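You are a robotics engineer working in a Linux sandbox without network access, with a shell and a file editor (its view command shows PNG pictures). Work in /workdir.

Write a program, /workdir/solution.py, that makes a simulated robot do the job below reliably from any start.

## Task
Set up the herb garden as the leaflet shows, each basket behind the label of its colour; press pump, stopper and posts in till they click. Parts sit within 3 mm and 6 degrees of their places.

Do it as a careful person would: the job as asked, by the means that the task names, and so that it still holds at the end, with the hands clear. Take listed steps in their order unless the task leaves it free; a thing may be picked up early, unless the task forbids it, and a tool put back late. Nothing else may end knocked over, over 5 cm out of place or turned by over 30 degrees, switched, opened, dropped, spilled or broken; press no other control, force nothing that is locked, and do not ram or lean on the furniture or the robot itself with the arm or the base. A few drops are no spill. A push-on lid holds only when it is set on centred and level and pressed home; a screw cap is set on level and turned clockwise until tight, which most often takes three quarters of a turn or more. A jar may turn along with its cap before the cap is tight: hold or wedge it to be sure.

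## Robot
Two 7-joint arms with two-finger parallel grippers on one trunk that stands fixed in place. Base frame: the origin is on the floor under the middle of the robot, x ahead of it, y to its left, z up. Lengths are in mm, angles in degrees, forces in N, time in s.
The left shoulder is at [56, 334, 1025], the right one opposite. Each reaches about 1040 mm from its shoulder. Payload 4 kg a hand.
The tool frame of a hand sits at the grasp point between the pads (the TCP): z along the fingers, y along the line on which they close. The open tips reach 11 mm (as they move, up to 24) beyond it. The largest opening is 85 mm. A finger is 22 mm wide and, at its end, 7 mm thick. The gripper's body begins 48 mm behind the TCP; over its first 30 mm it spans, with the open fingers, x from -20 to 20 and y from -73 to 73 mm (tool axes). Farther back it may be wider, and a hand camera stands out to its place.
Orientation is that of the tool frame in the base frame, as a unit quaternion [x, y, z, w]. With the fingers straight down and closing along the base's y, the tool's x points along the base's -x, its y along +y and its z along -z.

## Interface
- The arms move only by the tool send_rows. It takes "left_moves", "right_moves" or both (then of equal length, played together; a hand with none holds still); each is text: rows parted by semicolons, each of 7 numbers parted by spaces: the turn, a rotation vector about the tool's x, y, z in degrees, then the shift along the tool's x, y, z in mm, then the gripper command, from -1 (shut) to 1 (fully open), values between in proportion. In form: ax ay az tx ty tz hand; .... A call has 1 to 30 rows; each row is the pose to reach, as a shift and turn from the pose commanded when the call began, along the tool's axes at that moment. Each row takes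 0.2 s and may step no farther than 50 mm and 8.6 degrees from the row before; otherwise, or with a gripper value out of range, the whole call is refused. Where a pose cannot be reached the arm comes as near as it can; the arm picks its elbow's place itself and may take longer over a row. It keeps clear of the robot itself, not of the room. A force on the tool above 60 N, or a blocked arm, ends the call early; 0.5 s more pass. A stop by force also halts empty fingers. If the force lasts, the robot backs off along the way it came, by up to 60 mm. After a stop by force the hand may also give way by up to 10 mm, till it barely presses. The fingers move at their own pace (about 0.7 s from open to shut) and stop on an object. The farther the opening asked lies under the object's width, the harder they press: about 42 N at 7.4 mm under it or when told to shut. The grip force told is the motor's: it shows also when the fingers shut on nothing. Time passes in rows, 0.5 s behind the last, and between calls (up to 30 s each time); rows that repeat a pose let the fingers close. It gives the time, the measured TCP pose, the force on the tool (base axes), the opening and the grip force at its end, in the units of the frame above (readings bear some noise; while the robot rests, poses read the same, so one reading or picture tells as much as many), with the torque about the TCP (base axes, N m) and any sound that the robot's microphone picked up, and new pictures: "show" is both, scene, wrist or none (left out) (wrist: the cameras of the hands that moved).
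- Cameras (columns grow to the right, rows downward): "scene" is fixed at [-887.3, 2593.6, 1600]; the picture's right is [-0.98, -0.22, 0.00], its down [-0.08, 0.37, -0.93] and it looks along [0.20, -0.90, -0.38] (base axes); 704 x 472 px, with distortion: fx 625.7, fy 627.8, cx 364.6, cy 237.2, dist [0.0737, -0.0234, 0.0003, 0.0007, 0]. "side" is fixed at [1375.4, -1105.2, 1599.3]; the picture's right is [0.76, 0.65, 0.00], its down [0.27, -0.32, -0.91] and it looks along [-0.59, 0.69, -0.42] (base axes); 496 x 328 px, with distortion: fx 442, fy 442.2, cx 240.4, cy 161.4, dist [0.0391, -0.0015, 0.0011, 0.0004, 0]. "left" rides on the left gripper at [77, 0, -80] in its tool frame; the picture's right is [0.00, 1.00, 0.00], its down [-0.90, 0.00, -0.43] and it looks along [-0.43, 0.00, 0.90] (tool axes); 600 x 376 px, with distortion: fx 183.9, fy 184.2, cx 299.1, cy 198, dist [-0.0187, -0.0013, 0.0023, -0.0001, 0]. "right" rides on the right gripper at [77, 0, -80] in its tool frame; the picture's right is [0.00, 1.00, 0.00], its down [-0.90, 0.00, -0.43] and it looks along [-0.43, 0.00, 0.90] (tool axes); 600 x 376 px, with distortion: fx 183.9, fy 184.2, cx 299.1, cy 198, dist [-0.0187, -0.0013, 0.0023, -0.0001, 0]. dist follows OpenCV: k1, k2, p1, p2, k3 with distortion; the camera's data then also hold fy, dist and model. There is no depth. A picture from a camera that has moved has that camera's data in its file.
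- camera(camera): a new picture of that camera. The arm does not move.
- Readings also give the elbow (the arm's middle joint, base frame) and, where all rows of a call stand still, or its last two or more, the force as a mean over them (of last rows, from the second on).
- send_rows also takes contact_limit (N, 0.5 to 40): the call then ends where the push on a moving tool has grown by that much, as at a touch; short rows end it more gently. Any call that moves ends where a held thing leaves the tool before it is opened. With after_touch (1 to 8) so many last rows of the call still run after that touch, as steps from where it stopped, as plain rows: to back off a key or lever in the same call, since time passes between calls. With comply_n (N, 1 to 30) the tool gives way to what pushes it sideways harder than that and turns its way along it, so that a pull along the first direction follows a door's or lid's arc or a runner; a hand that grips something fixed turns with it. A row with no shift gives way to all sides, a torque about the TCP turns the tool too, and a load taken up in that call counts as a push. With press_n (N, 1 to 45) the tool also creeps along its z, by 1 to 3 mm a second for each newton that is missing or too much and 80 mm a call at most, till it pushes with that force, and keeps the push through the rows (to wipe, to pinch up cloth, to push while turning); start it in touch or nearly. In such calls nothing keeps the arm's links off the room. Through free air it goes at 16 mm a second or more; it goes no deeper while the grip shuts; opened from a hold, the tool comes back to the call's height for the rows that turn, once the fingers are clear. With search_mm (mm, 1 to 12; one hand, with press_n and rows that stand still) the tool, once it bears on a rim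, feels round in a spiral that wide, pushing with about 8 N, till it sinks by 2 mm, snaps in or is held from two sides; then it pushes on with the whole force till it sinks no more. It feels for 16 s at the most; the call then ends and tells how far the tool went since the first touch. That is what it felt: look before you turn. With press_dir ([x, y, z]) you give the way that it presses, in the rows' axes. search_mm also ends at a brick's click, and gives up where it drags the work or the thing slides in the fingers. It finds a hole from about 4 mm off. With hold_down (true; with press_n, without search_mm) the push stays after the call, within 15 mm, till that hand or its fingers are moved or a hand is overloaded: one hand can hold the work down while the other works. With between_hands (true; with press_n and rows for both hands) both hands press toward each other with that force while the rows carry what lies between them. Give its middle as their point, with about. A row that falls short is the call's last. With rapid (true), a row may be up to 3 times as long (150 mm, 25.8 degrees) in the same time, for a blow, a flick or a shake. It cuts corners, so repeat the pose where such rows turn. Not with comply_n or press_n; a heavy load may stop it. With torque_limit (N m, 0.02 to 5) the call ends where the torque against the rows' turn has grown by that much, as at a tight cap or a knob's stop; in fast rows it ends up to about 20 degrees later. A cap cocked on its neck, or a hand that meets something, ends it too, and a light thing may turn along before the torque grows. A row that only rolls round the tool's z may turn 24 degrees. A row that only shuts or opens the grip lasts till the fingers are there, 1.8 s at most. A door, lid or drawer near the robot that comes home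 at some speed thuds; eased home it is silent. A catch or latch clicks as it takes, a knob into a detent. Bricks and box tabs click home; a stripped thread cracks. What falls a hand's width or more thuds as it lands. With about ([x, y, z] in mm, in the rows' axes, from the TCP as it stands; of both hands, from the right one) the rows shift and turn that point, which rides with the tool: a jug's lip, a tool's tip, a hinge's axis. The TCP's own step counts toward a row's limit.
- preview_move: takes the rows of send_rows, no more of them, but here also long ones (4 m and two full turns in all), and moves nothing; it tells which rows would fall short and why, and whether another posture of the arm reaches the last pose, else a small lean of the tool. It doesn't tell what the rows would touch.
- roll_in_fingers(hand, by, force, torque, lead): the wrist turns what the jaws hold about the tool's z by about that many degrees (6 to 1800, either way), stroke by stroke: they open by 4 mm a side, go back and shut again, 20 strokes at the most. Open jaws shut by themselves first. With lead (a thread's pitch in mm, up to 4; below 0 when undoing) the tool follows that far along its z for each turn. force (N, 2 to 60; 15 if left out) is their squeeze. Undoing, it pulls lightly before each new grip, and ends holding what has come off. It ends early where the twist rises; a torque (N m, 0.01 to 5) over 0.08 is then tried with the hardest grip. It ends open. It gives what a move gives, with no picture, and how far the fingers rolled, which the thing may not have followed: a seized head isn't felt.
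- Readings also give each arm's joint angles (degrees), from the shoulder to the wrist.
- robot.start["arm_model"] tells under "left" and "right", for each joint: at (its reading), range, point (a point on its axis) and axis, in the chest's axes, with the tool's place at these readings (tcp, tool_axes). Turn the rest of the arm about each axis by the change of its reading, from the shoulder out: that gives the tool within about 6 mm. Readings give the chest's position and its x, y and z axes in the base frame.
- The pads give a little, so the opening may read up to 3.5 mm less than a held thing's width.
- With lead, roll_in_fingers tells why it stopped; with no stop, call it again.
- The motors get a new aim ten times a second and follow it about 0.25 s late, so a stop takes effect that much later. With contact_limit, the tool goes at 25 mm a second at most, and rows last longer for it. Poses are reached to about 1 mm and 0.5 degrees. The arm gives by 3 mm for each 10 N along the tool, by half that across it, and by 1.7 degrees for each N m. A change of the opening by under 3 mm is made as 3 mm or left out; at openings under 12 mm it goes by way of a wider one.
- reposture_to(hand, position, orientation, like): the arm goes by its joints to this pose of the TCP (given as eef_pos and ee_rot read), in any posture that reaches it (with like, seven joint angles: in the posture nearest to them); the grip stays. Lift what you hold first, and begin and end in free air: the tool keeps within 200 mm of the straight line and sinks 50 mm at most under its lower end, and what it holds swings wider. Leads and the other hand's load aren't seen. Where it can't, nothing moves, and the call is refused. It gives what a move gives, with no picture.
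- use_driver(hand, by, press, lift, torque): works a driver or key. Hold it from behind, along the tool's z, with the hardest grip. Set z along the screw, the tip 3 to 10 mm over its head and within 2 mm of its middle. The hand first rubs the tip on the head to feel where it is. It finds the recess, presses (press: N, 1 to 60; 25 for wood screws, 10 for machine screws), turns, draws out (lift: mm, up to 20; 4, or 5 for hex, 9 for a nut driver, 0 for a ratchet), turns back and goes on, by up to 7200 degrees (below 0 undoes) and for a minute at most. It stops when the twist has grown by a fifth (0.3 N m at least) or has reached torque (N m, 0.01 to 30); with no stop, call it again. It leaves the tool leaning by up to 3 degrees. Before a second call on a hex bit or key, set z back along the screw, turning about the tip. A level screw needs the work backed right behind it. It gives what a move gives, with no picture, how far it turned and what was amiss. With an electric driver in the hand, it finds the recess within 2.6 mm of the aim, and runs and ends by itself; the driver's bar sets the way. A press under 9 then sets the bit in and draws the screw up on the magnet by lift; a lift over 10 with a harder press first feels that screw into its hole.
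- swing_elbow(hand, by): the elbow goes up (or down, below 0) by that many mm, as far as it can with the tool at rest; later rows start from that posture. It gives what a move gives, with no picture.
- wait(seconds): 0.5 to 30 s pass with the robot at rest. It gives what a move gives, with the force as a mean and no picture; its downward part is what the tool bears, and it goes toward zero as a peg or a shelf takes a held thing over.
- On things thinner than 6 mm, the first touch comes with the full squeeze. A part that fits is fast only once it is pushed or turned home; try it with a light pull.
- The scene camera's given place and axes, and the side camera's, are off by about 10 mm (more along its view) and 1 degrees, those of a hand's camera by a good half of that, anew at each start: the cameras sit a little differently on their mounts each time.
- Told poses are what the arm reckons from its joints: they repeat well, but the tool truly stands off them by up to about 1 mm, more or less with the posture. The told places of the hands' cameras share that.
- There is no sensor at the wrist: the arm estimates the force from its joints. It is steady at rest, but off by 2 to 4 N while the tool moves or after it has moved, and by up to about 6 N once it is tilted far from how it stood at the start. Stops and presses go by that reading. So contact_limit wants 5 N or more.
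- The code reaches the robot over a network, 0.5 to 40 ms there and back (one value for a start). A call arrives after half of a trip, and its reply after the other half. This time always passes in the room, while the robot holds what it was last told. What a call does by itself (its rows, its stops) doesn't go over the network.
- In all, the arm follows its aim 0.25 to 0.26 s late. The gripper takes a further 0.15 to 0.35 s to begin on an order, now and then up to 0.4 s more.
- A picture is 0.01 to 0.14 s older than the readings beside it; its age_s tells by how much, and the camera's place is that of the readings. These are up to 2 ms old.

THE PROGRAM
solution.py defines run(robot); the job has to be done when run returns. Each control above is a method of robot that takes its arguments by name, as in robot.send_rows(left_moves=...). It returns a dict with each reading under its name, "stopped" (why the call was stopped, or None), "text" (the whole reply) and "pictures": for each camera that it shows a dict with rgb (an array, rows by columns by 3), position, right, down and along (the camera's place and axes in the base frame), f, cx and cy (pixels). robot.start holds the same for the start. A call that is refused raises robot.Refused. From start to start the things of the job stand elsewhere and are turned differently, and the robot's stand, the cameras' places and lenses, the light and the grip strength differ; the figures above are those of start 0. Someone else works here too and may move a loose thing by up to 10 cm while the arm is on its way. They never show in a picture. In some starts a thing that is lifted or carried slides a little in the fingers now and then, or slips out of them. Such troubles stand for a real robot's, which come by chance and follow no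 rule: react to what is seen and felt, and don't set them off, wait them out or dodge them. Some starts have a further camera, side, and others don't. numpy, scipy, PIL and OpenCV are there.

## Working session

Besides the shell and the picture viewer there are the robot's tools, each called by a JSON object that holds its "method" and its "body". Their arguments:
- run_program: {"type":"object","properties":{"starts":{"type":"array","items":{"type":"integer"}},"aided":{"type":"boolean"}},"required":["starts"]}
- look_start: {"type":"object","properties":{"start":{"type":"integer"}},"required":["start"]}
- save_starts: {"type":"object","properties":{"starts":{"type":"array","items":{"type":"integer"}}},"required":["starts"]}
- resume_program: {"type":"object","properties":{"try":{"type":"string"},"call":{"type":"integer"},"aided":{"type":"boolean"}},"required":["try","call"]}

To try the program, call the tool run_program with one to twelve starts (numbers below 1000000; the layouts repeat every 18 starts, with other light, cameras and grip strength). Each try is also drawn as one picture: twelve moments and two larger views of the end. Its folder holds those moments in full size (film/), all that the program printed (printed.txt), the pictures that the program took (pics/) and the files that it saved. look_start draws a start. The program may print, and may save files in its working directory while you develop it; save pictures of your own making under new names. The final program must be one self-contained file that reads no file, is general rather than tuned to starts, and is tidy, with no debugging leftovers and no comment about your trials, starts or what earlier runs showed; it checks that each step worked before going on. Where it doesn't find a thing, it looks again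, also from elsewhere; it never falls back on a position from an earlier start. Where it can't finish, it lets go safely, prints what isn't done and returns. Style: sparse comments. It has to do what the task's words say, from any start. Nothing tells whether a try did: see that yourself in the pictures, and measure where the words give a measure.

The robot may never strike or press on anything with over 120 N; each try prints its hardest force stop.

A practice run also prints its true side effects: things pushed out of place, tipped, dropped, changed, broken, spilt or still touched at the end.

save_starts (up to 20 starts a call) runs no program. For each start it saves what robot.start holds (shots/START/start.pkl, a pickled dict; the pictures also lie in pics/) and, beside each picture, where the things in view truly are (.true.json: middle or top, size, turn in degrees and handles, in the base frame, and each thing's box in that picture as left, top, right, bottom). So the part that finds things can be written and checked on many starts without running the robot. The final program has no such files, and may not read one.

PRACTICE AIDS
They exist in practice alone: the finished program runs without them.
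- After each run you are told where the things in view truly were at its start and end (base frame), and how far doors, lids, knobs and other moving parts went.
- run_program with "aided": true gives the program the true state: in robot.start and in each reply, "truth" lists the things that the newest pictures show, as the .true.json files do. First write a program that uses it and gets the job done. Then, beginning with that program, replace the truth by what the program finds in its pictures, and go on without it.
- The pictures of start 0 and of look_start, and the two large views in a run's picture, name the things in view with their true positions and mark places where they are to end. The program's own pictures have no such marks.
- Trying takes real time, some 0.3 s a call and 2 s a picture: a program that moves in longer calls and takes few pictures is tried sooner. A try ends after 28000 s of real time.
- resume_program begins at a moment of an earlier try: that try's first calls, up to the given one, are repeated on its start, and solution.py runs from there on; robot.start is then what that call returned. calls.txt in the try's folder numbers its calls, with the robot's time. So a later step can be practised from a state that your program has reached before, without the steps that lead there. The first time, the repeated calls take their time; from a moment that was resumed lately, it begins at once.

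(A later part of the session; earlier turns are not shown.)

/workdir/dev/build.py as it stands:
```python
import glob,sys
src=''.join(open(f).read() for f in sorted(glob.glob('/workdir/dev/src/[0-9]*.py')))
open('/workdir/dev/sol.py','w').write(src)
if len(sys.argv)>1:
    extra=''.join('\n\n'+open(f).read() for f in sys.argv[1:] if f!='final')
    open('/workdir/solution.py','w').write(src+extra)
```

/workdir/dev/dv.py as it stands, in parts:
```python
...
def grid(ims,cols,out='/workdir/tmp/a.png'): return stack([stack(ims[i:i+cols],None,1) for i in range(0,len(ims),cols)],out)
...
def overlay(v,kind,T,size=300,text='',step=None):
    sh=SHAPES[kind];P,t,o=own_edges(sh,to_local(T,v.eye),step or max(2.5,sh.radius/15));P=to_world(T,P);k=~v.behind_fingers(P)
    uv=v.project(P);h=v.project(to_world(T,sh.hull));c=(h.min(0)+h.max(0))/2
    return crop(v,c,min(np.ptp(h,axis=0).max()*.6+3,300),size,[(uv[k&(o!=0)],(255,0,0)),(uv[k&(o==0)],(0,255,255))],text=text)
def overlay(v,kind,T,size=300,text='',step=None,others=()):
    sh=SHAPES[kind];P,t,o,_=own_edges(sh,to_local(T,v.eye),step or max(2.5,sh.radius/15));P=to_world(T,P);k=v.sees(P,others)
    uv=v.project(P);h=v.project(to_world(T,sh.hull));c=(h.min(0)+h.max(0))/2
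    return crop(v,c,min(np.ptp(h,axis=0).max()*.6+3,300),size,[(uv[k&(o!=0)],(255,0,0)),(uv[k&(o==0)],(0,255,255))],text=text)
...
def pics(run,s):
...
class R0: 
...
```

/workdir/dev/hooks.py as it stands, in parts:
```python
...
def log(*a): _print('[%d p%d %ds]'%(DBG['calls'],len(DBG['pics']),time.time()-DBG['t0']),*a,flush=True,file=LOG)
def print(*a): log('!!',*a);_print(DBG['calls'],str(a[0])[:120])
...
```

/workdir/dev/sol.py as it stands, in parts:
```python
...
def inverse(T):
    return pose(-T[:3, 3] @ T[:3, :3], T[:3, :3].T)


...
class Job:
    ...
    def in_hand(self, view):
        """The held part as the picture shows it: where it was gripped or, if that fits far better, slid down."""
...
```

```bash
cd /workdir; sed -n 1,135p runs/036_start68/log.txt | cut -c1-190
```

```text
[3 p0 12s]    reposture left [-50.  30. -35.  90.  35.  55.  17.] -> [-73.  16. -49.  95.   6.  61.  24.] 
[6 p0 25s]    reposture right [-50.  30. -35.  90.  35.  55.  17.] -> [-73.  16. -48.  94.   6.  61.  25.] 
[56 p16 212s] stock [] [] steps left 15 {'left': (array([ 0.3, -5.3,  1.8,  0.1, -0.4,  0.3]), array([0.8, 0.8, 0.7]), np.False_), 'right': (array([-2.8, -1.5, -0.9,  0.6, -0.3,  0.3]), arra
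[64 p18 251s] INSPECT pump left [567.7 171.5 744.1] err[ 1.7  0.5 -0.9] tilt 90/90 yaw 90.0/-90 pump 0.74/149
[72 p19 272s]    down left -0.1 xy [ 0.5 -0.3] load [-0.3 -1.3 -1.4] w 60.5 
[74 p19 277s]   picked c28 tilt-50 tw117 d572 last w 40.1/40.0 f 36.6 [ 49  67 -25  79  98  60  50] pump 0.68/138
[78 p20 295s]   inhand [-0.4 -0.1 -0.3] [ 0.   0.1 -0.1] 0.76  TRUE[ 1.  -0.9 -2.2] tilt 0/0
[78 p20 295s]   over tilt39 tw-39 d661 [ 30  66 -27  53  69  48 -76] tank 0.42/255 err[ 0.8 -0.5  0.4] tilt 0/0 yaw -90.0/-90
[81 p20 306s]    down left 6.1 xy [-0.1  0.8] load [-3.6 -2.5  7.5] w 40.1 
[82 p20 308s]    bear [-2.2 -2.1  8.1] [767.2  85.2 772.6] [-0.6 -1.3 -8. ] [-2. 35. 29.] 
[83 p20 311s]    bear [-2.6 -2.2 11.7] [767.   85.  772.5] [ -1.3  -2.5 -11.9] [13. 33. 29.] 
[84 p20 314s]    bear [-3.7 -2.  15. ] [767.   84.9 772.4] [ -2.3  -3.5 -14.9] [18. 33. 28.] 
[85 p20 316s]    bear [-0.6 -1.1 15.4] [766.8  84.8 772.3] [ -3.3  -4.3 -16.9] [36. 20. 36.] 
[86 p20 318s]    bear [-1.5 -0.7 16.8] [766.8  84.7 772.2] [ -3.8  -5.  -18.9] [32. 16. 29.] 
[87 p20 320s]    bear [-0.9 -0.1 18.6] [766.8  84.3 772.2] [ -4.5  -5.3 -21. ] [30. 17. 26.] 
[88 p20 322s]    bear [-1.7  0.3 20.8] [766.8  84.2 772.1] [ -5.1  -5.7 -22.9] [35. 17. 24.] 
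[89 p20 324s]    bear [ 0.1  1.3 22.4] [766.7  84.1 772. ] [ -5.9  -6.  -24.9] [30. 29. 19.] 
[90 p20 327s]    bear [ 1.7  1.6 23.8] [766.6  84.  771.7] [ -6.2  -6.1 -26.7] [32. 39. 18.] 
[91 p20 330s]    bear [ 0.4  0.7 26.4] [766.6  84.  771.5] [ -6.3  -6.2 -28.8] [32. 41. 16.] 
[92 p20 332s]    bear [-0.6  1.3 28.8] [766.6  83.9 771.2] [ -6.7  -6.4 -30.7] [27. 47.  8.] 
[93 p20 335s]    bear [-0.7  0.1 29.6] [766.9  83.6 770.3] [ -7.5  -6.3 -32.1] [45.  8. 14.] 
[94 p20 338s]    bear [-4.5 -1.1  3.6] [767.   83.4 770. ] [0. 0. 0.] [-25.  21.   6.]  the arm was blocked; the commanded pose
[95 p20 349s]    bear [-1.1 -0.4  3.8] [765.6  82.8 767.7] [0. 0. 0.] [-38.  35.   2.] : the arm was blocked (hand on something
[95 p20 349s]    eased False [-1.1 -0.4  3.8] [765.6  82.8 767.7]
[99 p21 358s]   inhand [0.2 0.1 0.1] [ 0.  -0.2  0. ] 0.59  TRUE[ 2.3 -0.  -3.5] tilt 3/0
[99 p21 358s]   over tilt40 tw-39 d660 [ 30  65 -25  53  67  47 -76] tank 0.51/256 err[ 0.6 -0.3  0.3] tilt 0/0 yaw -90.0/-90
[101 p21 365s]    down left 1.8 xy [ 0.8 -0.5] load [-2.3 -1.7  3.9] w 40.1 
[102 p21 368s]    bear [-6.4 -3.7 10.3] [767.7  84.3 767.7] [-0.1 -0.1 -7.6] [-38.  19.  16.] 
[103 p21 371s]    bear [-6.9 -3.5 13.8] [767.6  84.2 767.6] [ -2.   -1.2 -11.9] [-41.  16.  17.] 
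[104 p21 373s]    bear [-1.6 -1.4 14. ] [767.1  84.2 767.6] [ -3.7  -2.3 -15. ] [-37.  -1.  22.] 
[105 p21 375s]    bear [-1.9 -1.1 15.8] [767.1  84.2 767.6] [ -4.5  -3.  -17. ] [-37.  -3.  22.] 
[106 p21 377s]    bear [-1.  -0.1 17.4] [767.   84.1 767.4] [ -5.4  -3.4 -18.8] [-38. -12.  23.] 
[107 p21 379s]    bear [-0.1  0.4 18.3] [766.9  83.9 767.3] [ -6.1  -3.6 -20.9] [-41.  -3.  17.] 
[108 p21 381s]    bear [-1.   0.  20.3] [766.9  83.8 767.3] [ -6.7  -3.8 -23. ] [-44.   0.  16.] 
[109 p21 384s]    bear [-0.4 -0.8 22.1] [766.8  83.8 767.2] [ -7.4  -4.1 -24.9] [-37.   1.  21.] 
[110 p21 386s]    bear [ 0.2  0.6 23.5] [766.5  83.6 767.2] [ -7.8  -4.4 -27. ] [-42.  -1.  17.] 
[111 p21 387s]    bear [-0.5  0.1 25.6] [766.4  83.6 767. ] [ -8.2  -4.6 -28.8] [-42.  -2.  16.] 
[112 p21 389s]    bear [ 0.3  0.  26.4] [766.2  83.5 766.9] [ -8.7  -4.8 -30.9] [-43.  -7.  12.] 
[113 p21 393s]    bear [-1.2 -0.5  2.4] [766.4  84.1 767.5] [0. 0. 0.] [-38.  25.  15.]  the arm was blocked; the commanded pose
[114 p21 402s]    bear [-0.2 -0.6  4.1] [765.2  83.3 767.2] [0. 0. 0.] [-31.  50.  13.] : the arm was blocked (hand on something
[115 p21 414s]    bear [-0.7 -0.2  2.7] [765.   82.9 767.2] [0. 0. 0.] [-14.  26.  21.] : the arm was blocked (hand on something
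[116 p21 425s]    bear [-1.9 -1.5  2.5] [765.   82.9 767.2] [0. 0. 0.] [-22.  17.  21.] : the force on the tool changed by as mu
[117 p21 439s]    bear [-2.2 -1.4  3.8] [764.9  83.1 767.2] [0. 0. 0.] [-6. 27. 20.] : the force on the tool changed by as mu
[117 p21 439s]    eased False [-2.2 -1.4  3.8] [764.9  83.1 767.2]
[121 p22 449s]   inhand [ 0. -0. -0.] [ 0.  -0.2 -0. ] 0.61  TRUE[ 1.9 -1.2 -4.2] tilt 2/0
[121 p22 449s]   over tilt40 tw-39 d660 [ 32  65 -20  52  63  46 -75] tank 0.61/255 err[ 0.9 -0.6  0.4] tilt 0/0 yaw -90.0/-90
[123 p22 455s]    down left 1.6 xy [ 0.3 -0.1] load [-2.  -0.7  3. ] w 40.1 
[124 p22 458s]    bear [-7.3 -3.1 10.5] [767.5  84.5 767.2] [-0.1 -0.2 -7.2] [-21.  14.  17.] 
[125 p22 461s]    bear [-1.9 -2.9 13.3] [767.   84.3 767.1] [ -1.8  -1.  -11.9] [-10.  33.  36.] 
[126 p22 464s]    bear [-2.9 -2.5 16.3] [767.   84.2 767. ] [ -2.8  -1.9 -14.9] [-14.  33.  37.] 
[127 p22 466s]    bear [-2.7 -2.2 17.4] [766.9  84.  767.2] [ -3.7  -2.5 -17.2] [-19.  23.  36.] 
[128 p22 469s]    bear [-3.7 -1.2 18.1] [766.8  83.9 767.1] [ -4.6  -3.2 -18.9] [-24.  -7.  32.] 
[129 p22 471s]    bear [-0.2  0.4 17.7] [766.6  83.7 767.1] [ -5.7  -3.6 -21. ] [-21. -16.  32.] 
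[130 p22 473s]    bear [-1.1 -0.2 20. ] [766.6  83.7 767. ] [ -6.3  -3.9 -22.9] [-22. -15.  33.] 
[131 p22 475s]    bear [-0.6 -0.2 21.6] [766.5  83.7 767. ] [ -7.   -4.3 -25. ] [-22. -15.  31.] 
[132 p22 477s]    bear [-1.   0.3 23.3] [766.5  83.6 766.9] [ -7.7  -4.6 -26.9] [-22. -14.  32.] 
[133 p22 479s]    bear [-0.6  0.6 24.9] [766.4  83.5 766.8] [ -8.4  -4.7 -28.9] [-25. -12.  30.] 
[134 p22 480s]    bear [-0.2  0.3 26.6] [766.3  83.7 766.7] [ -9.   -5.1 -30.9] [-22. -14.  29.] 
[135 p22 484s]    bear [-1.6  1.2  2.6] [766.2  83.8 767.1] [0. 0. 0.] [-32.  19.  12.]  the arm was blocked (hand on something 
[136 p22 494s]    bear [-0.3  0.8  3.6] [765.3  83.8 767.3] [0. 0. 0.] [-34.  45.  15.] : the arm was blocked (hand on something
[137 p22 506s]    bear [-3.1  0.8  4.5] [765.   83.3 767.3] [0. 0. 0.] [-40.  26.   3.] : the arm was blocked (hand on something
[138 p22 517s]    stop stopped in row 14 (right hand): the force on the tool passed its limit at 61 N (the readings are from after the stop); the commanded pose is now the measured one heard
[138 p22 517s]    bear [-2.8  0.8  3.4] [763.2  83.1 767.4] [0. 0. 0.] [-22.  30.  11.] : the force on the tool passed its limit
[139 p22 527s]    bear [-1.9  0.7  2.8] [763.2  82.9 767.2] [0. 0. 0.] [-17.  14.  19.] : the force on the tool changed by as mu
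[140 p22 538s]    bear [-1.   2.2  4. ] [762.8  83.  767.3] [0. 0. 0.] [-38.  36.  11.] : the force on the tool changed by as mu
[140 p22 538s]    eased False [-1.   2.2  4. ] [762.8  83.  767.3]
[141 p22 542s] !! pump: the pump does not go in
[144 p23 550s]   inhand [ 0.3 -0.1  0.2] [-0.  -0.2  0. ] 0.57  TRUE[ 3.  -1.5 -3.3] tilt 2/0
[144 p23 550s]   over tilt40 tw-15 d525 [  41   53   -7   91  105   14 -114]
[146 p23 555s]    down left 0.5 xy [-0.1 -0.2] load [0.3 2.  3.2] w 40.1 
[204 p39 647s] stock ['dome LOST'] [] steps left 15 
[256 p55 730s] stock [] [] steps left 15 
[264 p57 757s] INSPECT pump left [611.2 145.1 748.9] err[ 1.2  0.1 -1.1] tilt 0/0 yaw -61.4/120 pump 0.78/194
[269 p58 766s]    down left -0.2 xy [-0.2  0. ] load [-0.3 -1.5 -1.4] w 60.5 
[271 p58 771s]   picked c13 tilt20 tw56 d521 last w 40.1/40.0 f 37.3 [ 36  49  14  93  12  28 -66] pump 0.78/103
[274 p59 780s]   inhand [-0.3  0.2 -0.3] [ 0.  -0.3  0. ] 0.76  TRUE[-0.8 -0.1 -1.4] tilt 0/0
[274 p59 780s]   over tilt20 tw22 d662 [ 21  59  -1  50  10  53 -27] tank 0.61/317 err[0.9 0.4 1. ] tilt 0/0 yaw -89.8/-90
[277 p59 790s]    down left 7.8 xy [ 0.6 -0.8] load [ 2.3 -0.3  0.9] w 40.1 STOP
[280 p59 799s]    down left 4.2 xy [ 0.9 -0.8] load [-0.7  2.   7.4] w 40.1 
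[281 p59 801s]    bear [-1.1  1.8 11. ] [776.1  85.  775.6] [-1.   1.1 -7.9] [ 8. 42. -7.] 
[282 p59 804s]    bear [-1.9  1.6 14.9] [776.1  85.2 775.6] [ -1.9   2.  -12. ] [10. 47. -7.] 
[283 p59 806s]    bear [-2.   1.4 17.7] [776.   85.2 775.6] [ -2.7   2.9 -15. ] [24. 42. -6.] 
[284 p59 808s]    bear [-2.   0.9 19.7] [775.9  85.3 775.5] [ -3.4   3.5 -16.9] [16. 30. -9.] 
[285 p59 810s]    bear [-2.6  0.4 21.5] [775.9  85.4 775.5] [ -4.3   4.  -19. ] [13. 33. -9.] 
[286 p59 812s]    bear [-2.1  0.3 23.5] [775.8  85.5 775.4] [ -5.2   4.5 -20.9] [17. 30. -9.] 
[287 p59 814s]    bear [-0.5 -0.2 24.8] [775.9  85.6 775.3] [ -6.2   4.8 -22.9] [ 8. 49. -5.] 
[288 p59 816s]    bear [ 0.3 -1.  26.4] [775.7  85.7 775.3] [ -6.7   5.1 -25. ] [22. 44. -1.] 
[289 p59 817s]    bear [-0.5 -0.7 28.6] [775.8  85.7 775.2] [ -7.3   5.3 -26.9] [24. 41. -1.] 
[290 p59 819s]    bear [ 0.2 -0.7 30.8] [775.8  85.6 775.1] [ -7.9   5.7 -28.9] [30. 44.  2.] 
[291 p59 821s]    bear [ 0.1 -1.  32.9] [775.8  85.6 774.9] [ -8.4   5.9 -30.8] [41. 42.  5.] 
[292 p59 823s]    bear [-1.2 -1.3 35. ] [775.9  85.7 774.7] [ -9.    6.  -32.8] [37. 41.  5.] 
[293 p59 825s]    stop None heard snap
[293 p59 825s]    bear [-1.8 -1.1 35.4] [775.4  85.5 773.6] [ -9.3   6.3 -33.9] [ 27.  32. -15.] 
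[294 p59 831s]    eased True [1.8 0.3 2. ] [775.9  85.4 773.7]
[303 p61 843s] INSPECT deck left [756.2 439.2 746.8] err[2.2 0.2 0.8] tilt 0/0 yaw -11.1/-11 deck 0.62/939
[308 p62 850s]    down left -0.5 xy [-0.   0.3] load [-0.2  1.   2.3] w 70.0 
[310 p62 855s]   picked c10 tilt29 tw80 d675 last w 50.0/50.0 f 39.5 [ 12  70  31  50   1  58 -82] deck 0.64/384
[314 p63 866s]   inhand [-0.3  0.  -0.3] [ 0.  -0.3  0. ] 0.72  TRUE[-2.   0.2 -0.7] tilt 0/0
[314 p63 867s]   over tilt30 tw23 d625 [ 27  54   7  65  10  34 -31] tank 0.59/115 err[2.8 0.7 1.2] tilt 0/0 yaw -90.2/-90
[317 p63 874s]    down left 3.6 xy [-0.5 -0.5] load [-3.7 -0.7  3.6] w 50.0 
[327 p65 886s]   CONFIRM deck True [ 1.1 -0.3 -0.7] mis 1.5 deck 0.61/984 err[1.4 0.1 0.6] tilt 0/0 yaw -89.9/-90
[333 p67 896s] INSPECT stopper left [630.8 328.8 742.4] err[ 1.8  0.8 -0.6] tilt 0/0 stopper 0.74/188
[338 p68 903s]    down left -0.1 xy [ 0.3 -0.3] load [-1.1  0.   0.7] w 34.0 
[340 p68 908s]   picked c12 tilt20 tw0 d468 last w 15.0/14.0 f 39.0 [ -2  44  -3 103   9  12  -8] stopper 0.80/111
[343 p69 917s]   inhand [-2.5  0.1  4. ] [0.  4.5 0. ] 0.36 SLID 0.60 TRUE[-0.3  1.2 -1.2] tilt 0/0
[345 p70 921s]   inhand [ 0.1 -0.1  0.1] [-0.   0.1 -0. ] 0.60  TRUE[ 1.9  0.8 -5. ] tilt 5/0
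[345 p70 921s]   over tilt15 tw-7 d722 [ 20  70 -14  22  12  73   5] tank 0.60/261 deck 0.65/171 err[2.1 0.5 0.7] tilt 0/0 yaw -90.2/-90
[347 p70 926s]    down left 5.0 xy [ 0.6 -0.5] load [-2.3  1.8  3.4] w 15.0 
[348 p70 929s]    bear [-4.   2.5  6.5] [788.   20.  838.3] [ 0.  0. -8.] [ 7. 14. -7.] 
[349 p70 931s]    bear [-6.2  3.5 10.6] [788.   20.  838.3] [  0.   0. -12.] [10. 18. -7.] 
[350 p70 934s]    bear [-6.   3.3 13.6] [787.9  20.1 838.2] [ -1.4   0.8 -14.9] [11.  8. -3.] 
[351 p70 936s]    bear [-4.2  3.6 14.8] [787.7  20.1 838.2] [ -2.8   1.6 -17. ] [ 1. -7. 15.] 
[352 p70 938s]    bear [-1.   0.5 16.8] [786.4  20.7 837.3] [ -2.8   2.  -18.1] [21. 25.  4.] 
[353 p70 940s]    bear [-3.2  1.6 20.2] [786.3  20.6 837.2] [ -3.2   2.4 -20.9] [26. 30.  5.] 
[354 p70 942s]    bear [-7.1  2.6 23.8] [783.7  21.4 834.2] [ -1.6   2.2 -20. ] [21. 77.  4.] 
[355 p70 944s]    bear [-5.2  2.2 25.4] [783.6  21.5 834.2] [ -3.2   2.9 -25. ] [29. 64.  5.] 
[356 p70 946s]    bear [-3.2  1.6 26.1] [783.5  21.6 834.2] [ -4.4   3.5 -27. ] [32. 54.  8.] 
[357 p70 948s]    bear [-1.1  0.7 27.3] [783.4  21.7 834.1] [ -5.4   4.  -28.9] [21. 59.  5.] 
[358 p70 950s]    bear [-2.2  1.2 29.6] [783.4  21.7 834.1] [ -6.    4.4 -31. ] [22. 61.  3.] 
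[359 p70 952s]    bear [-1.5  0.6 31. ] [783.3  21.8 834. ] [ -6.7   4.9 -32.9] [18. 53. -3.] 
[360 p70 955s]    bear [-1.6  2.3  3.1] [783.3  22.  833.4] [0. 0. 0.] [16. 50. -2.] the arm was blocked; the commanded pose 
[361 p70 965s]    bear [-1.   2.3  2.8] [782.6  22.5 833.2] [0. 0. 0.] [13. 50. -3.]  the arm was blocked; the commanded pose
[361 p70 965s]    eased False [-1.   2.3  2.8] [782.6  22.5 833.2]
[365 p71 971s]   inhand [-0.3 -0.1 -0.2] [-0. -0. -0.] 0.32  TRUE[ 3.5  0.9 -7.2] tilt 12/0
[365 p71 972s]   over tilt15 tw-7 d723 [ 20  70 -13  22  11  73   6] tank 0.61/265 deck 0.64/175 err[2.3 0.4 0.6] tilt 0/0 yaw -90.2/-90
[367 p71 977s]    down left 1.7 xy [ 0.  -0.1] load [-2.6  1.1  4.8] w 15.0 
[368 p71 980s]    bear [-6.   2.5 11.5] [787.8  20.1 834.8] [ 0.1  0.  -8. ] [42. 10.  7.] 
[369 p71 983s]    bear [-5.8  2.  14.4] [787.7  20.1 834.8] [ -1.6   0.8 -12. ] [35.  4. -3.] 
[370 p71 986s]    bear [-1.   1.3 16.3] [787.4  20.2 834.7] [ -3.1   1.3 -14.9] [39. 27.  3.] 
[371 p71 988s]    bear [-1.6  0.8 18.4] [787.4  20.2 834.7] [ -3.7   1.8 -17. ] [39. 25.  3.] 
[372 p71 990s]    bear [-1.8  2.  20. ] [787.4  20.1 834.7] [ -4.5   2.3 -19. ] [14. 13.  3.] 
[373 p71 992s]    bear [-1.8  1.3 21.6] [787.3  20.2 834.6] [ -5.3   2.9 -20.9] [-7.  3. -8.] 
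[374 p71 995s]    bear [ 0.2  0.7 23.1] [786.9  20.2 834.5] [ -5.8   3.4 -22.9] [  3.  29. -15.] 
[375 p71 997s]    bear [-0.4 -0.3 24.3] [786.4  20.5 834.2] [ -5.8   3.6 -24.7] [ 21.  22. -14.] 
[376 p71 999s]    bear [-1.3  0.  26.4] [786.3  20.6 834.1] [ -6.2   3.7 -26.9] [ 22.  24. -14.] 
```

```bash
cd /workdir && for s in 55 72 46; do echo == $s; grep -B9 -A3 "!! dome\|!! bar" runs/036_start$s/log.txt | cut -c1-190; done
```

```text
== 55
[468 p98 1126s]     grip 43.2: 44.4 f 1.2
[471 p98 1134s]    stop stopped in row 1 (left hand): the held thing left the tool; the commanded pose is now the measured one heard None
[472 p98 1137s]     grip 42.9: 44.4 f 1.8
[476 p98 1146s]     grip 42.5: 44.9 f 0.1
[479 p98 1155s]    stop stopped in row 1 (left hand): the held thing left the tool; the commanded pose is now the measured one heard None
[480 p98 1159s]     grip 42.2: 41.1 f 30.2
[480 p98 1159s]   picked c13 tilt29 tw-15 d648 last w 41.1/44.6 f 30.2 [ 35  66 -16  58  11  28  12] dome 0.64/138
[482 p98 1168s]    stop None heard thud
[483 p99 1169s]   inhand [ 0.  0. -0.] [-0. -0.  0.] 0.05  TRUE[-39.2 -54.6   8.3] tilt 0/0
[483 p99 1169s] !! dome: it has left the fingers
[536 p115 1237s] stock [] [] steps left 5 
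[542 p117 1257s] INSPECT dome right [ 695.2 -316.6  738. ] err[ 1.2  0.4 -3. ] tilt 24/17 dome 0.60/201
[547 p118 1267s]    down left 0.1 xy [-0.  -0.5] load [-0.4 -0.1 -0.6] w 65.3 
[549 p118 1270s]     grip 43.6: 44.4 f 3.2
[549 p118 1270s]   picked c15 tilt18 tw-48 d541 last w 44.4/44.6 f 3.2 [  2  52   5  87 -14  24 -35] dome 0.64/140
[553 p119 1285s]   inhand [-0.1 -0.1 -0.1] [-0.  -0.5 -0. ] 0.72  TRUE[ 1.6 -1.  -2.7] tilt 7/0
[553 p119 1285s]   over tilt30 tw12 d675 [ 28  62 -12  47   5  42  11] tank 0.69/282 deck 0.69/221 basket 0.00/0 err[-0.5  1.1 -0.6] tilt 0/0
[555 p119 1292s]    stop stopped in row 4 (right hand): the held thing left the tool; the commanded pose is now the measured one heard None
[555 p119 1292s] !! dome: it has left the fingers
[610 p135 1370s] stock [] [] steps left 5 
[618 p137 1393s]   CONFIRM dome True [0.8 0.8 0.3] mis 1.4 dome 0.86/196 err[-0.8  0.8 -1.1] tilt 1/0
[624 p139 1458s] INSPECT dome left [ 649.9 -135.1  746. ] err[-0.1  0.9 -1. ] tilt 180/180 dome 0.66/229
--
[677 p145 1742s]   over tilt69 tw54 d420 [  47   66  -12  114  127   79 -173]
[679 p145 1746s]    down left -0.3 xy [0. 0.] load [-0.2 -0.3  0.3] w 44.0 
[688 p147 1761s] INSPECT dome left [565.4  14.  746.9] err[-0.6  1.  -0.1] tilt 0/0 dome 0.67/176
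[693 p148 1770s]    down left 0.2 xy [-0.2 -0.3] load [ 1.   1.5 -1.5] w 65.3 
[695 p148 1773s]     grip 43.6: 44.4 f 2.5
[699 p148 1782s]     grip 43.2: 44.4 f 1.2
[703 p148 1790s]     grip 42.9: 44.0 f 3.9
[703 p148 1790s]   picked c12 tilt19 tw3 d495 last w 44.0/44.6 f 3.9 [  8  56 -40  97  72  33 -60] dome 0.73/122
[705 p148 1792s]    stop stopped in row 1 (left hand): the held thing left the tool; the commanded pose is now the measured one heard None
[705 p148 1792s] !! dome: it has left the fingers
[758 p164 1855s] stock [] [] steps left 4 
[766 p166 1877s] INSPECT dome left [565.3  13.3 746.8] err[-0.7  1.3 -0.2] tilt 0/0 dome 0.60/192
[771 p167 1886s]    down left -0.3 xy [ 0.5 -0.5] load [ 2.3  0.4 -1.7] w 65.3 
--
[851 p178 2066s]    bear [-0.2 -2.  16.5] [750.6  13.2 892.1] [ -2.6  -2.1 -16.9] [-12.  34.   9.] 
[852 p178 2068s]    bear [-0.6 -1.5 18.4] [750.4  13.1 892. ] [ -2.7  -2.6 -18.9] [-15.  16.   1.] 
[853 p178 2071s]    stop None heard snap
[853 p178 2071s]    bear [-5.  -1.6 18.7] [749.   12.1 891.2] [ -1.7  -2.2 -20.2] [-21. -19. -10.] 
[854 p178 2076s]    eased True [ 0.8 -0.1  1.5] [749.   12.2 891.3]
[871 p182 2100s] INSPECT bar left [569.6 405.8 739.5] err[-0.4  0.8 -0.5] tilt 0/0 yaw -90.0/-90 bar 0.93/1261
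[876 p183 2109s]    down left 0.2 xy [0.5 0.5] load [ 0.3 -0.8  0.9] w 64.4 
[878 p183 2115s]   picked c17 tilt39 tw104 d531 last w 44.0/44.0 f 37.0 [  14   57    0   89   48   57 -139] bar 0.93/546
[880 p183 2119s]    stop stopped in row 5 (left hand): the held thing left the tool; the commanded pose is now the measured one heard None
[880 p183 2119s] !! bar: it has left the fingers
[935 p199 2186s] stock [] [] steps left 1 
[949 p203 2213s] INSPECT bar left [569.4 406.6 739.3] err[-0.6  0.6 -0.7] tilt 0/0 yaw -89.6/-90 bar 0.91/1261
[954 p204 2220s]    down left -0.4 xy [ 0.3 -0. ] load [ 1.  -0.4 -0.8] w 64.4 
== 72
[427 p80 1084s]   over tilt29 tw-17 d564 [  2  48 -19  80  11  25  11] tank 0.71/277 deck 0.64/212 basket 0.00/0 err[-1.1 -1.6 -1.5] tilt 0/0
[429 p80 1092s]    down left 0.7 xy [0.1 0.1] load [1.8 1.  2. ] w 43.3 
[438 p82 1106s]   CONFIRM dome True [0.3 0.6 0.5] mis 0.9 dome 0.85/196 err[-1.6 -1.2 -1.7] tilt 1/0
[446 p84 1119s] INSPECT dome right [ 637.9 -321.4  735.3] err[-1.1 -0.4  0.3] tilt 0/0 dome 0.74/217
[451 p85 1130s]    down left -0.2 xy [0.2 0.2] load [ 0.4 -0.5  0. ] w 65.4 
[453 p85 1134s]     grip 43.6: 44.8 f 1.3
[457 p85 1139s]     grip 43.2: 44.5 f 3.2
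[457 p85 1139s]   picked c14 tilt29 tw89 d558 last w 44.5/44.6 f 3.2 [-43  72 -56  82  32  45  68] dome 0.91/130
[459 p85 1141s]    stop stopped in row 1 (right hand): the held thing left the tool; the commanded pose is now the measured one heard None
[459 p85 1141s] !! dome: it has left the fingers
[514 p101 1211s] stock [] [] steps left 4 
[520 p103 1229s] INSPECT dome right [ 642.  -317.6  734.8] err[-1.  -0.6 -0.2] tilt 0/0 dome 0.71/220
[525 p104 1241s]    down left 0.0 xy [0.2 0.3] load [-0.6 -0.5  0.3] w 65.4 
== 46
[440 p84 1061s] INSPECT dome right [ 593.4 -324.1  746.9] err[-1.6  0.9 -0.1] tilt 0/0 dome 0.53/190
[445 p85 1070s]    down left -0.2 xy [-0.5 -0. ] load [-0.9  1.8  1.7] w 65.3 
[447 p85 1076s]     grip 43.6: 44.4 f 2.2
[451 p85 1086s]     grip 43.2: 43.5 f 5.6
[451 p85 1086s]   picked c12 tilt19 tw-20 d431 last w 43.5/44.6 f 5.6 [ 11  43  10 111  -1   8 -19] dome 0.64/110
[454 p86 1096s]   inhand [-0.2  0.  -0.2] [0.  0.3 0. ] 0.64  TRUE[0.3 1.2 0.1] tilt 0/0
[454 p86 1096s]   over tilt19 tw24 d652 [ 15  56 -14  56   4  50  22] tank 0.65/309 deck 0.62/219 basket 0.59/21 err[-2.   2.1 -0.6] tilt 0/0
[456 p86 1103s]    down left 2.1 xy [0.3 0.1] load [ 2.6 -0.1  3.3] w 44.4 
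[457 p86 1111s]    stop stopped in row 1 (right hand): the held thing left the tool; the commanded pose is now the measured one heard None
[457 p86 1111s] !! dome: it has left the fingers
[512 p102 1188s] stock [] [] steps left 4 
[518 p104 1208s]   CONFIRM dome True [-0.2  0.1  1.3] mis 1.3 dome 0.78/194 err[-2.   0.3  0.4] tilt 0/0
[524 p106 1220s] INSPECT post right [ 758.  -362.5  801.7] err[-2.   0.5  0.7] tilt 0/0 post 0.60/306
```

```bash
cd /workdir && sed -n 135,235p runs/036_start68/log.txt | cut -c1-190
```

```text
[376 p71 999s]    bear [-1.3  0.  26.4] [786.3  20.6 834.1] [ -6.2   3.7 -26.9] [ 22.  24. -14.] 
[377 p71 1001s]    bear [-0.9 -0.1 28.3] [786.   20.7 834. ] [ -6.6   3.9 -28.9] [ 37.  10. -15.] 
[378 p71 1003s]    bear [-2.1  0.4 30.5] [786.   20.7 834. ] [ -7.3   4.1 -31. ] [ 39.  12. -14.] 
[379 p71 1005s]    bear [-1.3  0.6 31.1] [785.9  20.9 834.2] [ -8.1   4.3 -33.2] [14. 14. -7.] 
[380 p71 1009s]    bear [-1.5  1.5  4.1] [785.7  21.  834.1] [0. 0. 0.] [11. 28. -9.] the arm was blocked; the commanded pose 
[381 p71 1020s]    bear [-1.5  1.4  5.2] [784.3  21.3 833.4] [0. 0. 0.] [38. 46. -9.]  the arm was blocked; the commanded pose
[382 p71 1033s]    bear [-1.1  0.6  2.7] [782.7  22.  833. ] [0. 0. 0.] [46. 28.  6.]  the arm was blocked; the commanded pose
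[383 p71 1045s]    bear [-1.1  2.7  6.4] [781.4  22.4 832.3] [0. 0. 0.] [24. 69. -9.]  the force on the tool changed by as muc
[383 p71 1045s]    eased False [-1.1  2.7  6.4] [781.4  22.4 832.3]
[387 p72 1051s]   inhand [-0.2 -0.1 -0.2] [0. 0. 0.] 0.34  TRUE[ 4.   0.8 -7.4] tilt 13/0
[387 p72 1052s]   over tilt15 tw-7 d723 [ 20  71 -12  21  10  74   6] tank 0.56/261 deck 0.64/172 err[2.6 0.5 0.8] tilt 0/0 yaw -90.1/-90
[389 p72 1058s]    down left 1.2 xy [ 0.1 -0.1] load [-0.4  1.   3.7] w 15.0 
[390 p72 1061s]    bear [-4.   2.7 11.4] [788.5  19.9 834.3] [ 0.   0.1 -7.9] [ 22.  14. -20.] 
[391 p72 1064s]    bear [-4.7  2.1 14.8] [788.3  20.  834.3] [ -1.    0.9 -12. ] [36.  4. -4.] 
[392 p72 1067s]    bear [-3.4  0.2 15.9] [788.2  20.1 834.3] [ -2.3   1.5 -15. ] [28. 12.  7.] 
[393 p72 1069s]    bear [-3.2  0.  18.4] [788.   20.1 834.2] [ -3.2   1.7 -16.9] [28.  6.  3.] 
[394 p72 1071s]    bear [-1.5 -1.2 18.9] [787.9  20.3 834.1] [ -4.2   1.8 -18.9] [48. 13.  8.] 
[395 p72 1073s]    bear [-0.7 -0.3 21.1] [787.7  20.4 834.1] [ -4.8   1.6 -21. ] [48.  5.  5.] 
[396 p72 1075s]    bear [-1.7  0.1 23.4] [787.7  20.4 834.1] [ -5.4   1.7 -23. ] [51.  7.  7.] 
[397 p72 1077s]    bear [-1.4  0.7 23.9] [787.5  20.4 834. ] [ -6.    1.8 -24.9] [24. -6.  2.] 
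[398 p72 1079s]    bear [ 0.6 -0.4 23.6] [787.4  20.3 834. ] [ -6.7   2.2 -27. ] [32. -6.  5.] 
[399 p72 1082s]    bear [-1.   0.2 26.1] [787.3  20.3 834. ] [ -7.    2.3 -29. ] [36. -3.  6.] 
[400 p72 1084s]    bear [-2.2  0.6 28.2] [787.2  20.3 834. ] [ -7.6   2.5 -31. ] [39. -1.  8.] 
[401 p72 1086s]    bear [-2.7  0.4 28.7] [787.   20.4 833.9] [ -8.3   2.7 -32.9] [ 43. -22.   0.] 
[402 p72 1090s]    bear [-3.2  0.5 -0.4] [786.9  20.5 833.9] [0. 0. 0.] [  3. -17.   1.] the arm was blocked; the commanded pose 
[403 p72 1102s]    bear [-3.3  1.7  4.1] [785.3  21.3 833.4] [0. 0. 0.] [  3.  12. -12.]  the arm was blocked; the commanded pose
[404 p72 1115s]    bear [-2.7  0.2  3.9] [782.7  22.1 832.5] [0. 0. 0.] [47. 42. 14.]  the arm was blocked; the commanded pose
[405 p72 1128s]    bear [-2.5 -0.6  6.4] [781.7  22.4 832.2] [0. 0. 0.] [50. 36.  4.]  the force on the tool changed by as muc
[406 p72 1141s]    bear [-2.  -0.9  4.5] [780.5  22.3 832. ] [0. 0. 0.] [ 56.  36. -22.]  the force on the tool changed by as muc
[406 p72 1141s]    eased False [-2.  -0.9  4.5] [780.5  22.3 832. ]
[407 p72 1145s] !! stopper: the stopper does not go in
[410 p73 1154s]   inhand [-0. -0. -0.] [-0.  -0.1 -0. ] 0.26  TRUE[ 4.1  0.9 -7.5] tilt 12/0
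[410 p73 1154s]   over tilt15 tw3 d546 [ 29  48  -7  85  12  33 -12]
[412 p73 1158s]    down left -0.5 xy [-0.  -0.2] load [ 2.4  2.3 -0.6] w 15.0 
[468 p89 1234s] stock ['dome LOST'] [] steps left 13 
[520 p105 1316s] stock [] [] steps left 13 
[528 p107 1339s] INSPECT stopper left [587.2  -7.9 742.6] err[ 2.2  0.1 -0.4] tilt 0/0 stopper 0.70/189
[533 p108 1346s]    down left -0.6 xy [-0.3  0.3] load [-1.3 -1.9 -0.3] w 34.0 
[535 p108 1350s]   picked c12 tilt29 tw3 d471 last w 14.3/14.0 f 37.8 [ 36  47   3 103  15   0 -19] stopper 0.82/96
[538 p109 1357s]   inhand [0. 0. 0.] [ 0. -0.  0.] 0.70  TRUE[-0.3  0.2 -1. ] tilt 0/0
[538 p109 1357s]   over tilt30 tw10 d640 [ 24  56  -3  60  13  35 -18] tank 0.64/304 deck 0.66/209 err[1.8 0.7 0.4] tilt 0/0 yaw -89.9/-90
[540 p109 1363s]    stop stopped in row 4 (left hand): the force on the tool changed by as much as was asked; the commanded pose now lies on the row's line, as far along as the tool got hear
[542 p109 1368s]    down left 3.9 xy [-1.3 -0.8] load [-5.2 -1.3  5.4] w 14.3 
[543 p109 1369s]    eased True [-1.2 -1.7  1.3] [779.6  22.3 832.1]
[554 p111 1386s] INSPECT green basket right [ 765.9 -175.3  756.2] err[-0.1 -0.3  0.2] tilt 0/0 basket 0.65/397
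[559 p112 1391s]    down left -0.2 xy [-0.3  0.1] load [-1.5  1.3  0.1] w 56.8 
[561 p112 1396s]   picked c13 tilt29 tw4 d570 last w 36.0/36.8 f 16.3 [ -7  58 -35  80  60  27 -39] basket 0.79/222
[564 p113 1404s]   inhand [-0. -0. -0.] [-0.3 -0.2 -0.2] 0.68  TRUE[ 0.1 -0.4 -0.4] tilt 1/0
[564 p113 1405s]   over tilt30 tw-6 d681 [ 24  67 -43  42  53  53 -27] tank 0.57/241 deck 0.70/171 err[-0.  -0.5 -0.7] tilt 0/0 yaw -90.1/-90
[566 p113 1412s]    down left 4.6 xy [0.9 0.1] load [-1.7 -1.9  5.3] w 35.7 
[576 p115 1424s]   CONFIRM green basket True [0.7 0.3 0.6] mis 1.1 basket 0.65/358 err[ 0.  -0.2  0.2] tilt 0/0
[582 p117 1433s] INSPECT purple basket right [ 765.9 -247.5  756.6] err[-0.1 -0.5  0.6] tilt 0/0 basket 0.60/424
[587 p118 1442s]    down left 0.4 xy [0.1 0.6] load [ 0.5 -1.8 -0.6] w 57.1 
[589 p118 1447s]   picked c12 tilt30 tw-44 d595 last w 36.7/36.8 f 21.1 [  5  57 -21  74  60  44 -86] basket 0.77/220
[592 p119 1454s]   inhand [-0.  -0.2 -0. ] [-0.1 -0.1 -0. ] 0.64  TRUE[-0.1 -1.  -0.8] tilt 1/0
[592 p119 1455s]   over tilt30 tw-1 d647 [ 15  62 -45  56  55  48 -29] tank 0.58/297 deck 0.66/225 err[ 0.5 -0.4 -0.3] tilt 0/0 yaw -90.1/-90
[594 p119 1461s]    down left 4.3 xy [0.4 0.5] load [-1.  -0.7  3.9] w 36.7 
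[604 p121 1473s]   CONFIRM purple basket True [0.4 0.4 0.6] mis 0.9 basket 0.60/357 err[-0.4 -1.1  0.6] tilt 1/0
[610 p123 1480s] INSPECT yellow basket right [ 765.9 -103.3  756.2] err[-0.1 -0.3  0.2] tilt 0/0 basket 0.62/421
[615 p124 1487s]    down left -0.2 xy [-0.   0.7] load [-2.3 -0.9  1.9] w 56.8 
[617 p124 1493s]   picked c12 tilt20 tw-4 d643 last w 36.0/36.8 f 16.8 [  2  65 -41  59  51  50 -32] basket 0.74/229
[620 p125 1499s]   inhand [ 0.1 -0.1  0.1] [-0.4 -0.1 -0.1] 0.59  TRUE[-0.2 -0.8 -0. ] tilt 2/0
[620 p125 1500s]   over tilt20 tw3 d670 [ 12  64 -48  46  49  63 -17] tank 0.56/328 deck 0.59/254 err[-0.1 -0.2 -0.4] tilt 0/0 yaw -90.1/-90
[622 p125 1507s]    down left 4.8 xy [1.  0.1] load [-0.9  1.   4.5] w 36.0 
[632 p127 1520s]   CONFIRM yellow basket True [-0.1  0.2  0.5] mis 0.7 basket 0.64/362 err[0.3 0.2 0.8] tilt 1/0
[640 p129 1539s] INSPECT plug left [ 717.2 -142.1  755.6] err[ 1.2 -0.1  0.6] tilt 0/0 plug 0.63/135
[645 p130 1548s]    down left -0.3 xy [-0.3 -0.2] load [-0.4 -0.5  1.9] w 43.9 
[647 p130 1551s]     grip 22.6: 23.1 f 0.4
[651 p130 1557s]     grip 22.3: 22.8 f 1.4
[651 p130 1557s]   picked c13 tilt30 tw6 d657 last w 22.8/23.6 f 1.4 [ 34  63  -7  56  17  32 -17] plug 0.63/33
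[654 p131 1565s]   inhand [ 0.2 -0.1  0.2] [-0. -0. -0.] 0.36  TRUE[-1.9  1.  -0.7] tilt 0/0
[654 p131 1566s]   over tilt30 tw0 d556 [  9  43 -10  81  14  27 -10] tank 0.59/371 deck 0.55/280 basket 0.66/70 err[1.5 1.2 0.1] tilt 0/0
[656 p131 1572s]    down left 1.6 xy [ 0.2 -0. ] load [ 0.2 -1.5  4.3] w 22.8 
[666 p133 1586s]   CONFIRM plug True [-0.2  0.3  0.2] mis 0.7 plug 0.47/70 err[1.9 0.7 0.6] tilt 1/0
[674 p135 1600s] INSPECT plug right [ 636.1 -290.1  755.6] err[ 0.1 -0.1  0.6] tilt 0/0 plug 0.65/135
[679 p136 1609s]    down left -0.3 xy [-0.  -0.1] load [-2.4 -0.7 -1.1] w 43.9 
[681 p136 1614s]     grip 22.6: 22.8 f 0.9
[685 p136 1622s]     grip 22.3: 22.8 f 1.5
[685 p136 1622s]   picked c14 tilt29 tw-25 d435 last w 22.8/23.6 f 1.5 [  14   42    5  110   82    9 -105] plug 0.61/33
[688 p137 1631s]   inhand [ 0.2 -0.1  0.1] [-0. -0. -0.] 0.28  TRUE[ 0.7 -0.4 -0.2] tilt 1/0
[688 p137 1632s]   over tilt30 tw-1 d648 [ 17  61 -41  54  50  48 -27] tank 0.54/318 deck 0.64/226 basket 0.57/54 err[-0.6 -0.3 -0.8] tilt 0/0
[690 p137 1639s]    down left 1.8 xy [ 0.9 -0.3] load [0.  0.7 3.3] w 22.8 
[700 p139 1657s]   CONFIRM plug True [ 0.3 -0.1  0.4] mis 0.7 plug 0.50/71 err[0.  0.3 0.7] tilt 1/0
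[706 p141 1664s] INSPECT plug right [855.4 -24.4 743.2] err[ 0.4 -0.4  0.2] tilt 0/0 plug 0.76/137
[711 p142 1672s]    down left -0.2 xy [ 0.3 -0.7] load [-0.9  1.4  0.8] w 44.5 
[713 p142 1674s]     grip 22.6: 22.8 f 1.8
[713 p142 1674s]   picked c16 tilt30 tw-26 d711 last w 22.8/23.6 f 1.8 [ 19  77 -30  32  51  53 -45] plug 0.85/33
[716 p143 1680s]   inhand [ 0.  -0.1  0. ] [-0.   0.1 -0. ] 0.34  TRUE[-0.2 -0.4 -0.2] tilt 0/0
[716 p143 1681s]   over tilt29 tw-15 d622 [ 16  55 -34  64  53  46 -46] tank 0.57/386 deck 0.59/280 basket 0.68/61 err[ 0.3 -0.  -0.3] tilt 0/0
[718 p143 1688s]    down left 1.1 xy [0.3 0.2] load [1.2 0.9 2.3] w 22.8 
[727 p145 1702s]   CONFIRM plug True [ 0.3 -0.   0.3] mis 0.8 plug 0.39/71 err[ 0.5 -0.4  0.5] tilt 1/0
[735 p147 1722s] INSPECT dome left [ 555.7 -200.3  747.4] err[ 0.7 -0.3  0.4] tilt 0/0 dome 0.40/200
[740 p148 1730s]    down left 0.0 xy [0.5 0. ] load [-0.3  0.7  1.5] w 64.9 
[746 p148 1744s]     grip 43.2: 43.9 f 2.6
[746 p148 1744s]   picked c11 tilt10 tw2 d676 last w 43.9/44.6 f 2.6 [ 40  68 -22  48  25  57 -14] dome 0.73/158
[749 p149 1753s]   inhand [-0.  -0.1 -0.1] [ 0.1 -0.   0. ] 0.46  TRUE[-1.6  1.4 -0.1] tilt 0/0
[749 p149 1753s]   over tilt10 tw-32 d672 [  3  60 -27  48  20  67  22] tank 0.57/271 deck 0.60/226 basket 0.65/61 err[ 1.7  0.8 -0.2] tilt 0/0
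[751 p149 1759s]    down left 1.7 xy [ 0.9 -0.4] load [ 1.1 -1.   3.7] w 43.9 
[761 p151 1776s]   CONFIRM dome True [0.7 0.1 0.6] mis 1.0 dome 0.80/202 err[1.6 0.8 0.3] tilt 1/0
[767 p153 1787s] INSPECT dome left [ 633.7 -196.1  747.1] err[ 0.7 -0.1  0.1] tilt 0/0 dome 0.50/202
[772 p154 1795s]    down left -0.7 xy [ 0.1 -0.1] load [-1.1  0.1 -2.5] w 64.9 
```

```bash
cd /workdir && python - <<'E'
import re,glob
for f in sorted(glob.glob('runs/03[356]_*/log.txt')):
    k=None;out=[];last=None;L=open(f).readlines()
    for i,l in enumerate(L):
        m=re.search(r'INSPECT (?:\w+ )?(pump|deck|stopper|basket|plug|dome|post|bar) ',l)
        if m:k=m[1]
        if '  over ' in l: ov=re.search(r'tilt(\S+) tw(\S+) d(\d+)',l).groups()
        if 'picked' in l: gf=re.search(r' f ([\d.]+)',l)[1]
        if 'heard snap' in l and 'bear' in L[i+1]:
            b=[list(map(float,x.split())) for x in re.findall(r'\[([^\]]*)\]',L[i+1])[1:4]]
            p=[list(map(float,x.split())) for x in re.findall(r'\[([^\]]*)\]',L[i-1])[1:4]] if 'bear' in L[i-1] else b
            out.append(f'{k[:4]} {p[0][2]:.0f}N/{-p[2][2]:.0f}mm t{ov[0]} g{gf[:2]}')
    print(f[5:16],' | '.join(out))
E
grep -h "SLID" runs/03[356]_*/log.txt | cut -c1-150
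```

```text
033_start23 pump 32N/33mm t39 g42 | stop 19N/17mm t20 g47 | post 19N/25mm t29 g44 | post 16N/15mm t20 g45
033_start27 pump 25N/27mm t-32 g38 | stop 14N/12mm t19 g39 | post 23N/29mm t39 g39 | post 22N/21mm t20 g41
033_start28 pump 18N/15mm t-40 g35 | post 22N/27mm t40 g37 | post 14N/15mm t20 g35
033_start34 pump 2N/-0mm t-42 g31 | stop 13N/12mm t30 g37 | post 24N/31mm t42 g31 | post 13N/12mm t20 g29
033_start47 pump 25N/25mm t39 g34 | stop 23N/23mm t20 g37 | post 17N/17mm t29 g33 | post 23N/21mm t19 g34
033_start74 
035_start22 pump 31N/33mm t-40 g37 | stop 14N/12mm t19 g39 | post 14N/12mm t40 g38 | post 15N/15mm t29 g38
035_start25 pump 18N/17mm t21 g39 | stop 14N/15mm t20 g40 | post 18N/25mm t39 g43 | post 15N/17mm t19 g42
035_start32 pump 26N/27mm t39 g36 | stop 17N/17mm t19 g36 | post 13N/17mm t39 g32 | post 12N/12mm t19 g40
035_start38 pump 24N/21mm t39 g35 | post 16N/17mm t39 g38 | post 13N/17mm t20 g35
035_start53 pump 34N/33mm t20 g32 | stop 10N/12mm t20 g35 | post 23N/31mm t39 g34 | post 22N/21mm t20 g31
035_start74 pump 22N/19mm t39 g38 | stop 16N/17mm t20 g42 | post 10N/15mm t39 g37 | post 14N/15mm t19 g38
036_start42 pump 23N/23mm t-40 g40 | stop 18N/19mm t20 g38 | post 24N/27mm t30 g40 | post 16N/17mm t19 g37
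036_start46 pump 26N/27mm t20 g37 | stop 19N/21mm t30 g43 | post 11N/15mm t39 g40 | post 16N/15mm t19 g38
036_start53 pump 26N/27mm t20 g32 | stop 9N/7mm t20 g35 | post 22N/29mm t39 g34 | post 22N/23mm t20 g34
036_start55 pump 16N/17mm t9 g37 | stop 26N/27mm t20 g34 | post 10N/8mm t39 g39 | post 18N/19mm t29 g38
036_start68 pump 35N/33mm t20 g37 | post 24N/27mm t39 g40 | post 21N/21mm t20 g38
036_start72 pump 17N/15mm t10 g36 | post 11N/12mm t39 g31 | post 25N/27mm t29 g35
[447 p84 1046s]   inhand [ 0.6 -0.1 -1.5] [0.1 0.9 0. ] 0.56 SLID 0.70 TRUE[ 1.8 -1.6 -1. ] tilt 0/0
[482 p84 1173s]   inhand [-0.  -0.1 -0.8] [0.1 5.  0. ] 0.52 SLID 0.68 TRUE[ 1.7  0.1 -0.8] tilt 5/0
[534 p92 1340s]   inhand [-0.5  0.   0.5] [-0.  -2.5 -0. ] 0.27 SLID 0.57 TRUE[-0.9 -0.4 -2.1] tilt 4/0
[242 p55 616s]   inhand [-2.  -0.2  0.1] [ 0.  -6.9  0. ] 0.25 SLID 0.51 TRUE[-1.4 -0.1 -4.2] tilt 78/0
[509 p125 1099s]   inhand [-2.3  0.   4.4] [0.  4.7 0. ] 0.32 SLID 0.49 TRUE[ 1.  -0.6 -1. ] tilt 0/0
[74 p20 298s]   inhand [-1. -0.  2.] [ 0.   4.1 -0. ] 0.56 SLID 0.80 TRUE[-0.5  0.9 -0.7] tilt 90/90
[74 p20 286s]   inhand [-1.5 -0.1  1.5] [ 0.2 -1.6  0.1] 0.65 SLID 0.85 TRUE[ 1.3  1.6 -0.6] tilt 0/0
[341 p68 879s]   inhand [-1.  -0.   2.5] [ 0.1  5.2 -0.3] 0.35 SLID 0.61 TRUE[-1.7  0.9  2.2] tilt 80/86
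[343 p69 917s]   inhand [-2.5  0.1  4. ] [0.  4.5 0. ] 0.36 SLID 0.60 TRUE[-0.3  1.2 -1.2] tilt 0/0
```

```bash
cd /workdir/dev && cat > t_x.py <<'E'
from dv import *
ims=[]
for run,s in [(36,68),(35,38),(36,46),(33,28),(36,55)]:
    V=pics(run,s)
    for i,v in enumerate(V):
        if v.held and v.held.kind=='stopper' and v.tag=='aim_over':
            j=Job(R0);j.held=v.held;j.grasp=inverse(v.held.T)@v.tool
            r=j.in_hand(v)
            ims+=[overlay(v,'stopper',v.held.T,240,f'{s} {i} grasp',step=2),overlay(v,'stopper',r.T,240,'%.2f'%r.score,step=2)]
            break
grid(ims,4)
E
python t_x.py
```

```text
(no output)
```

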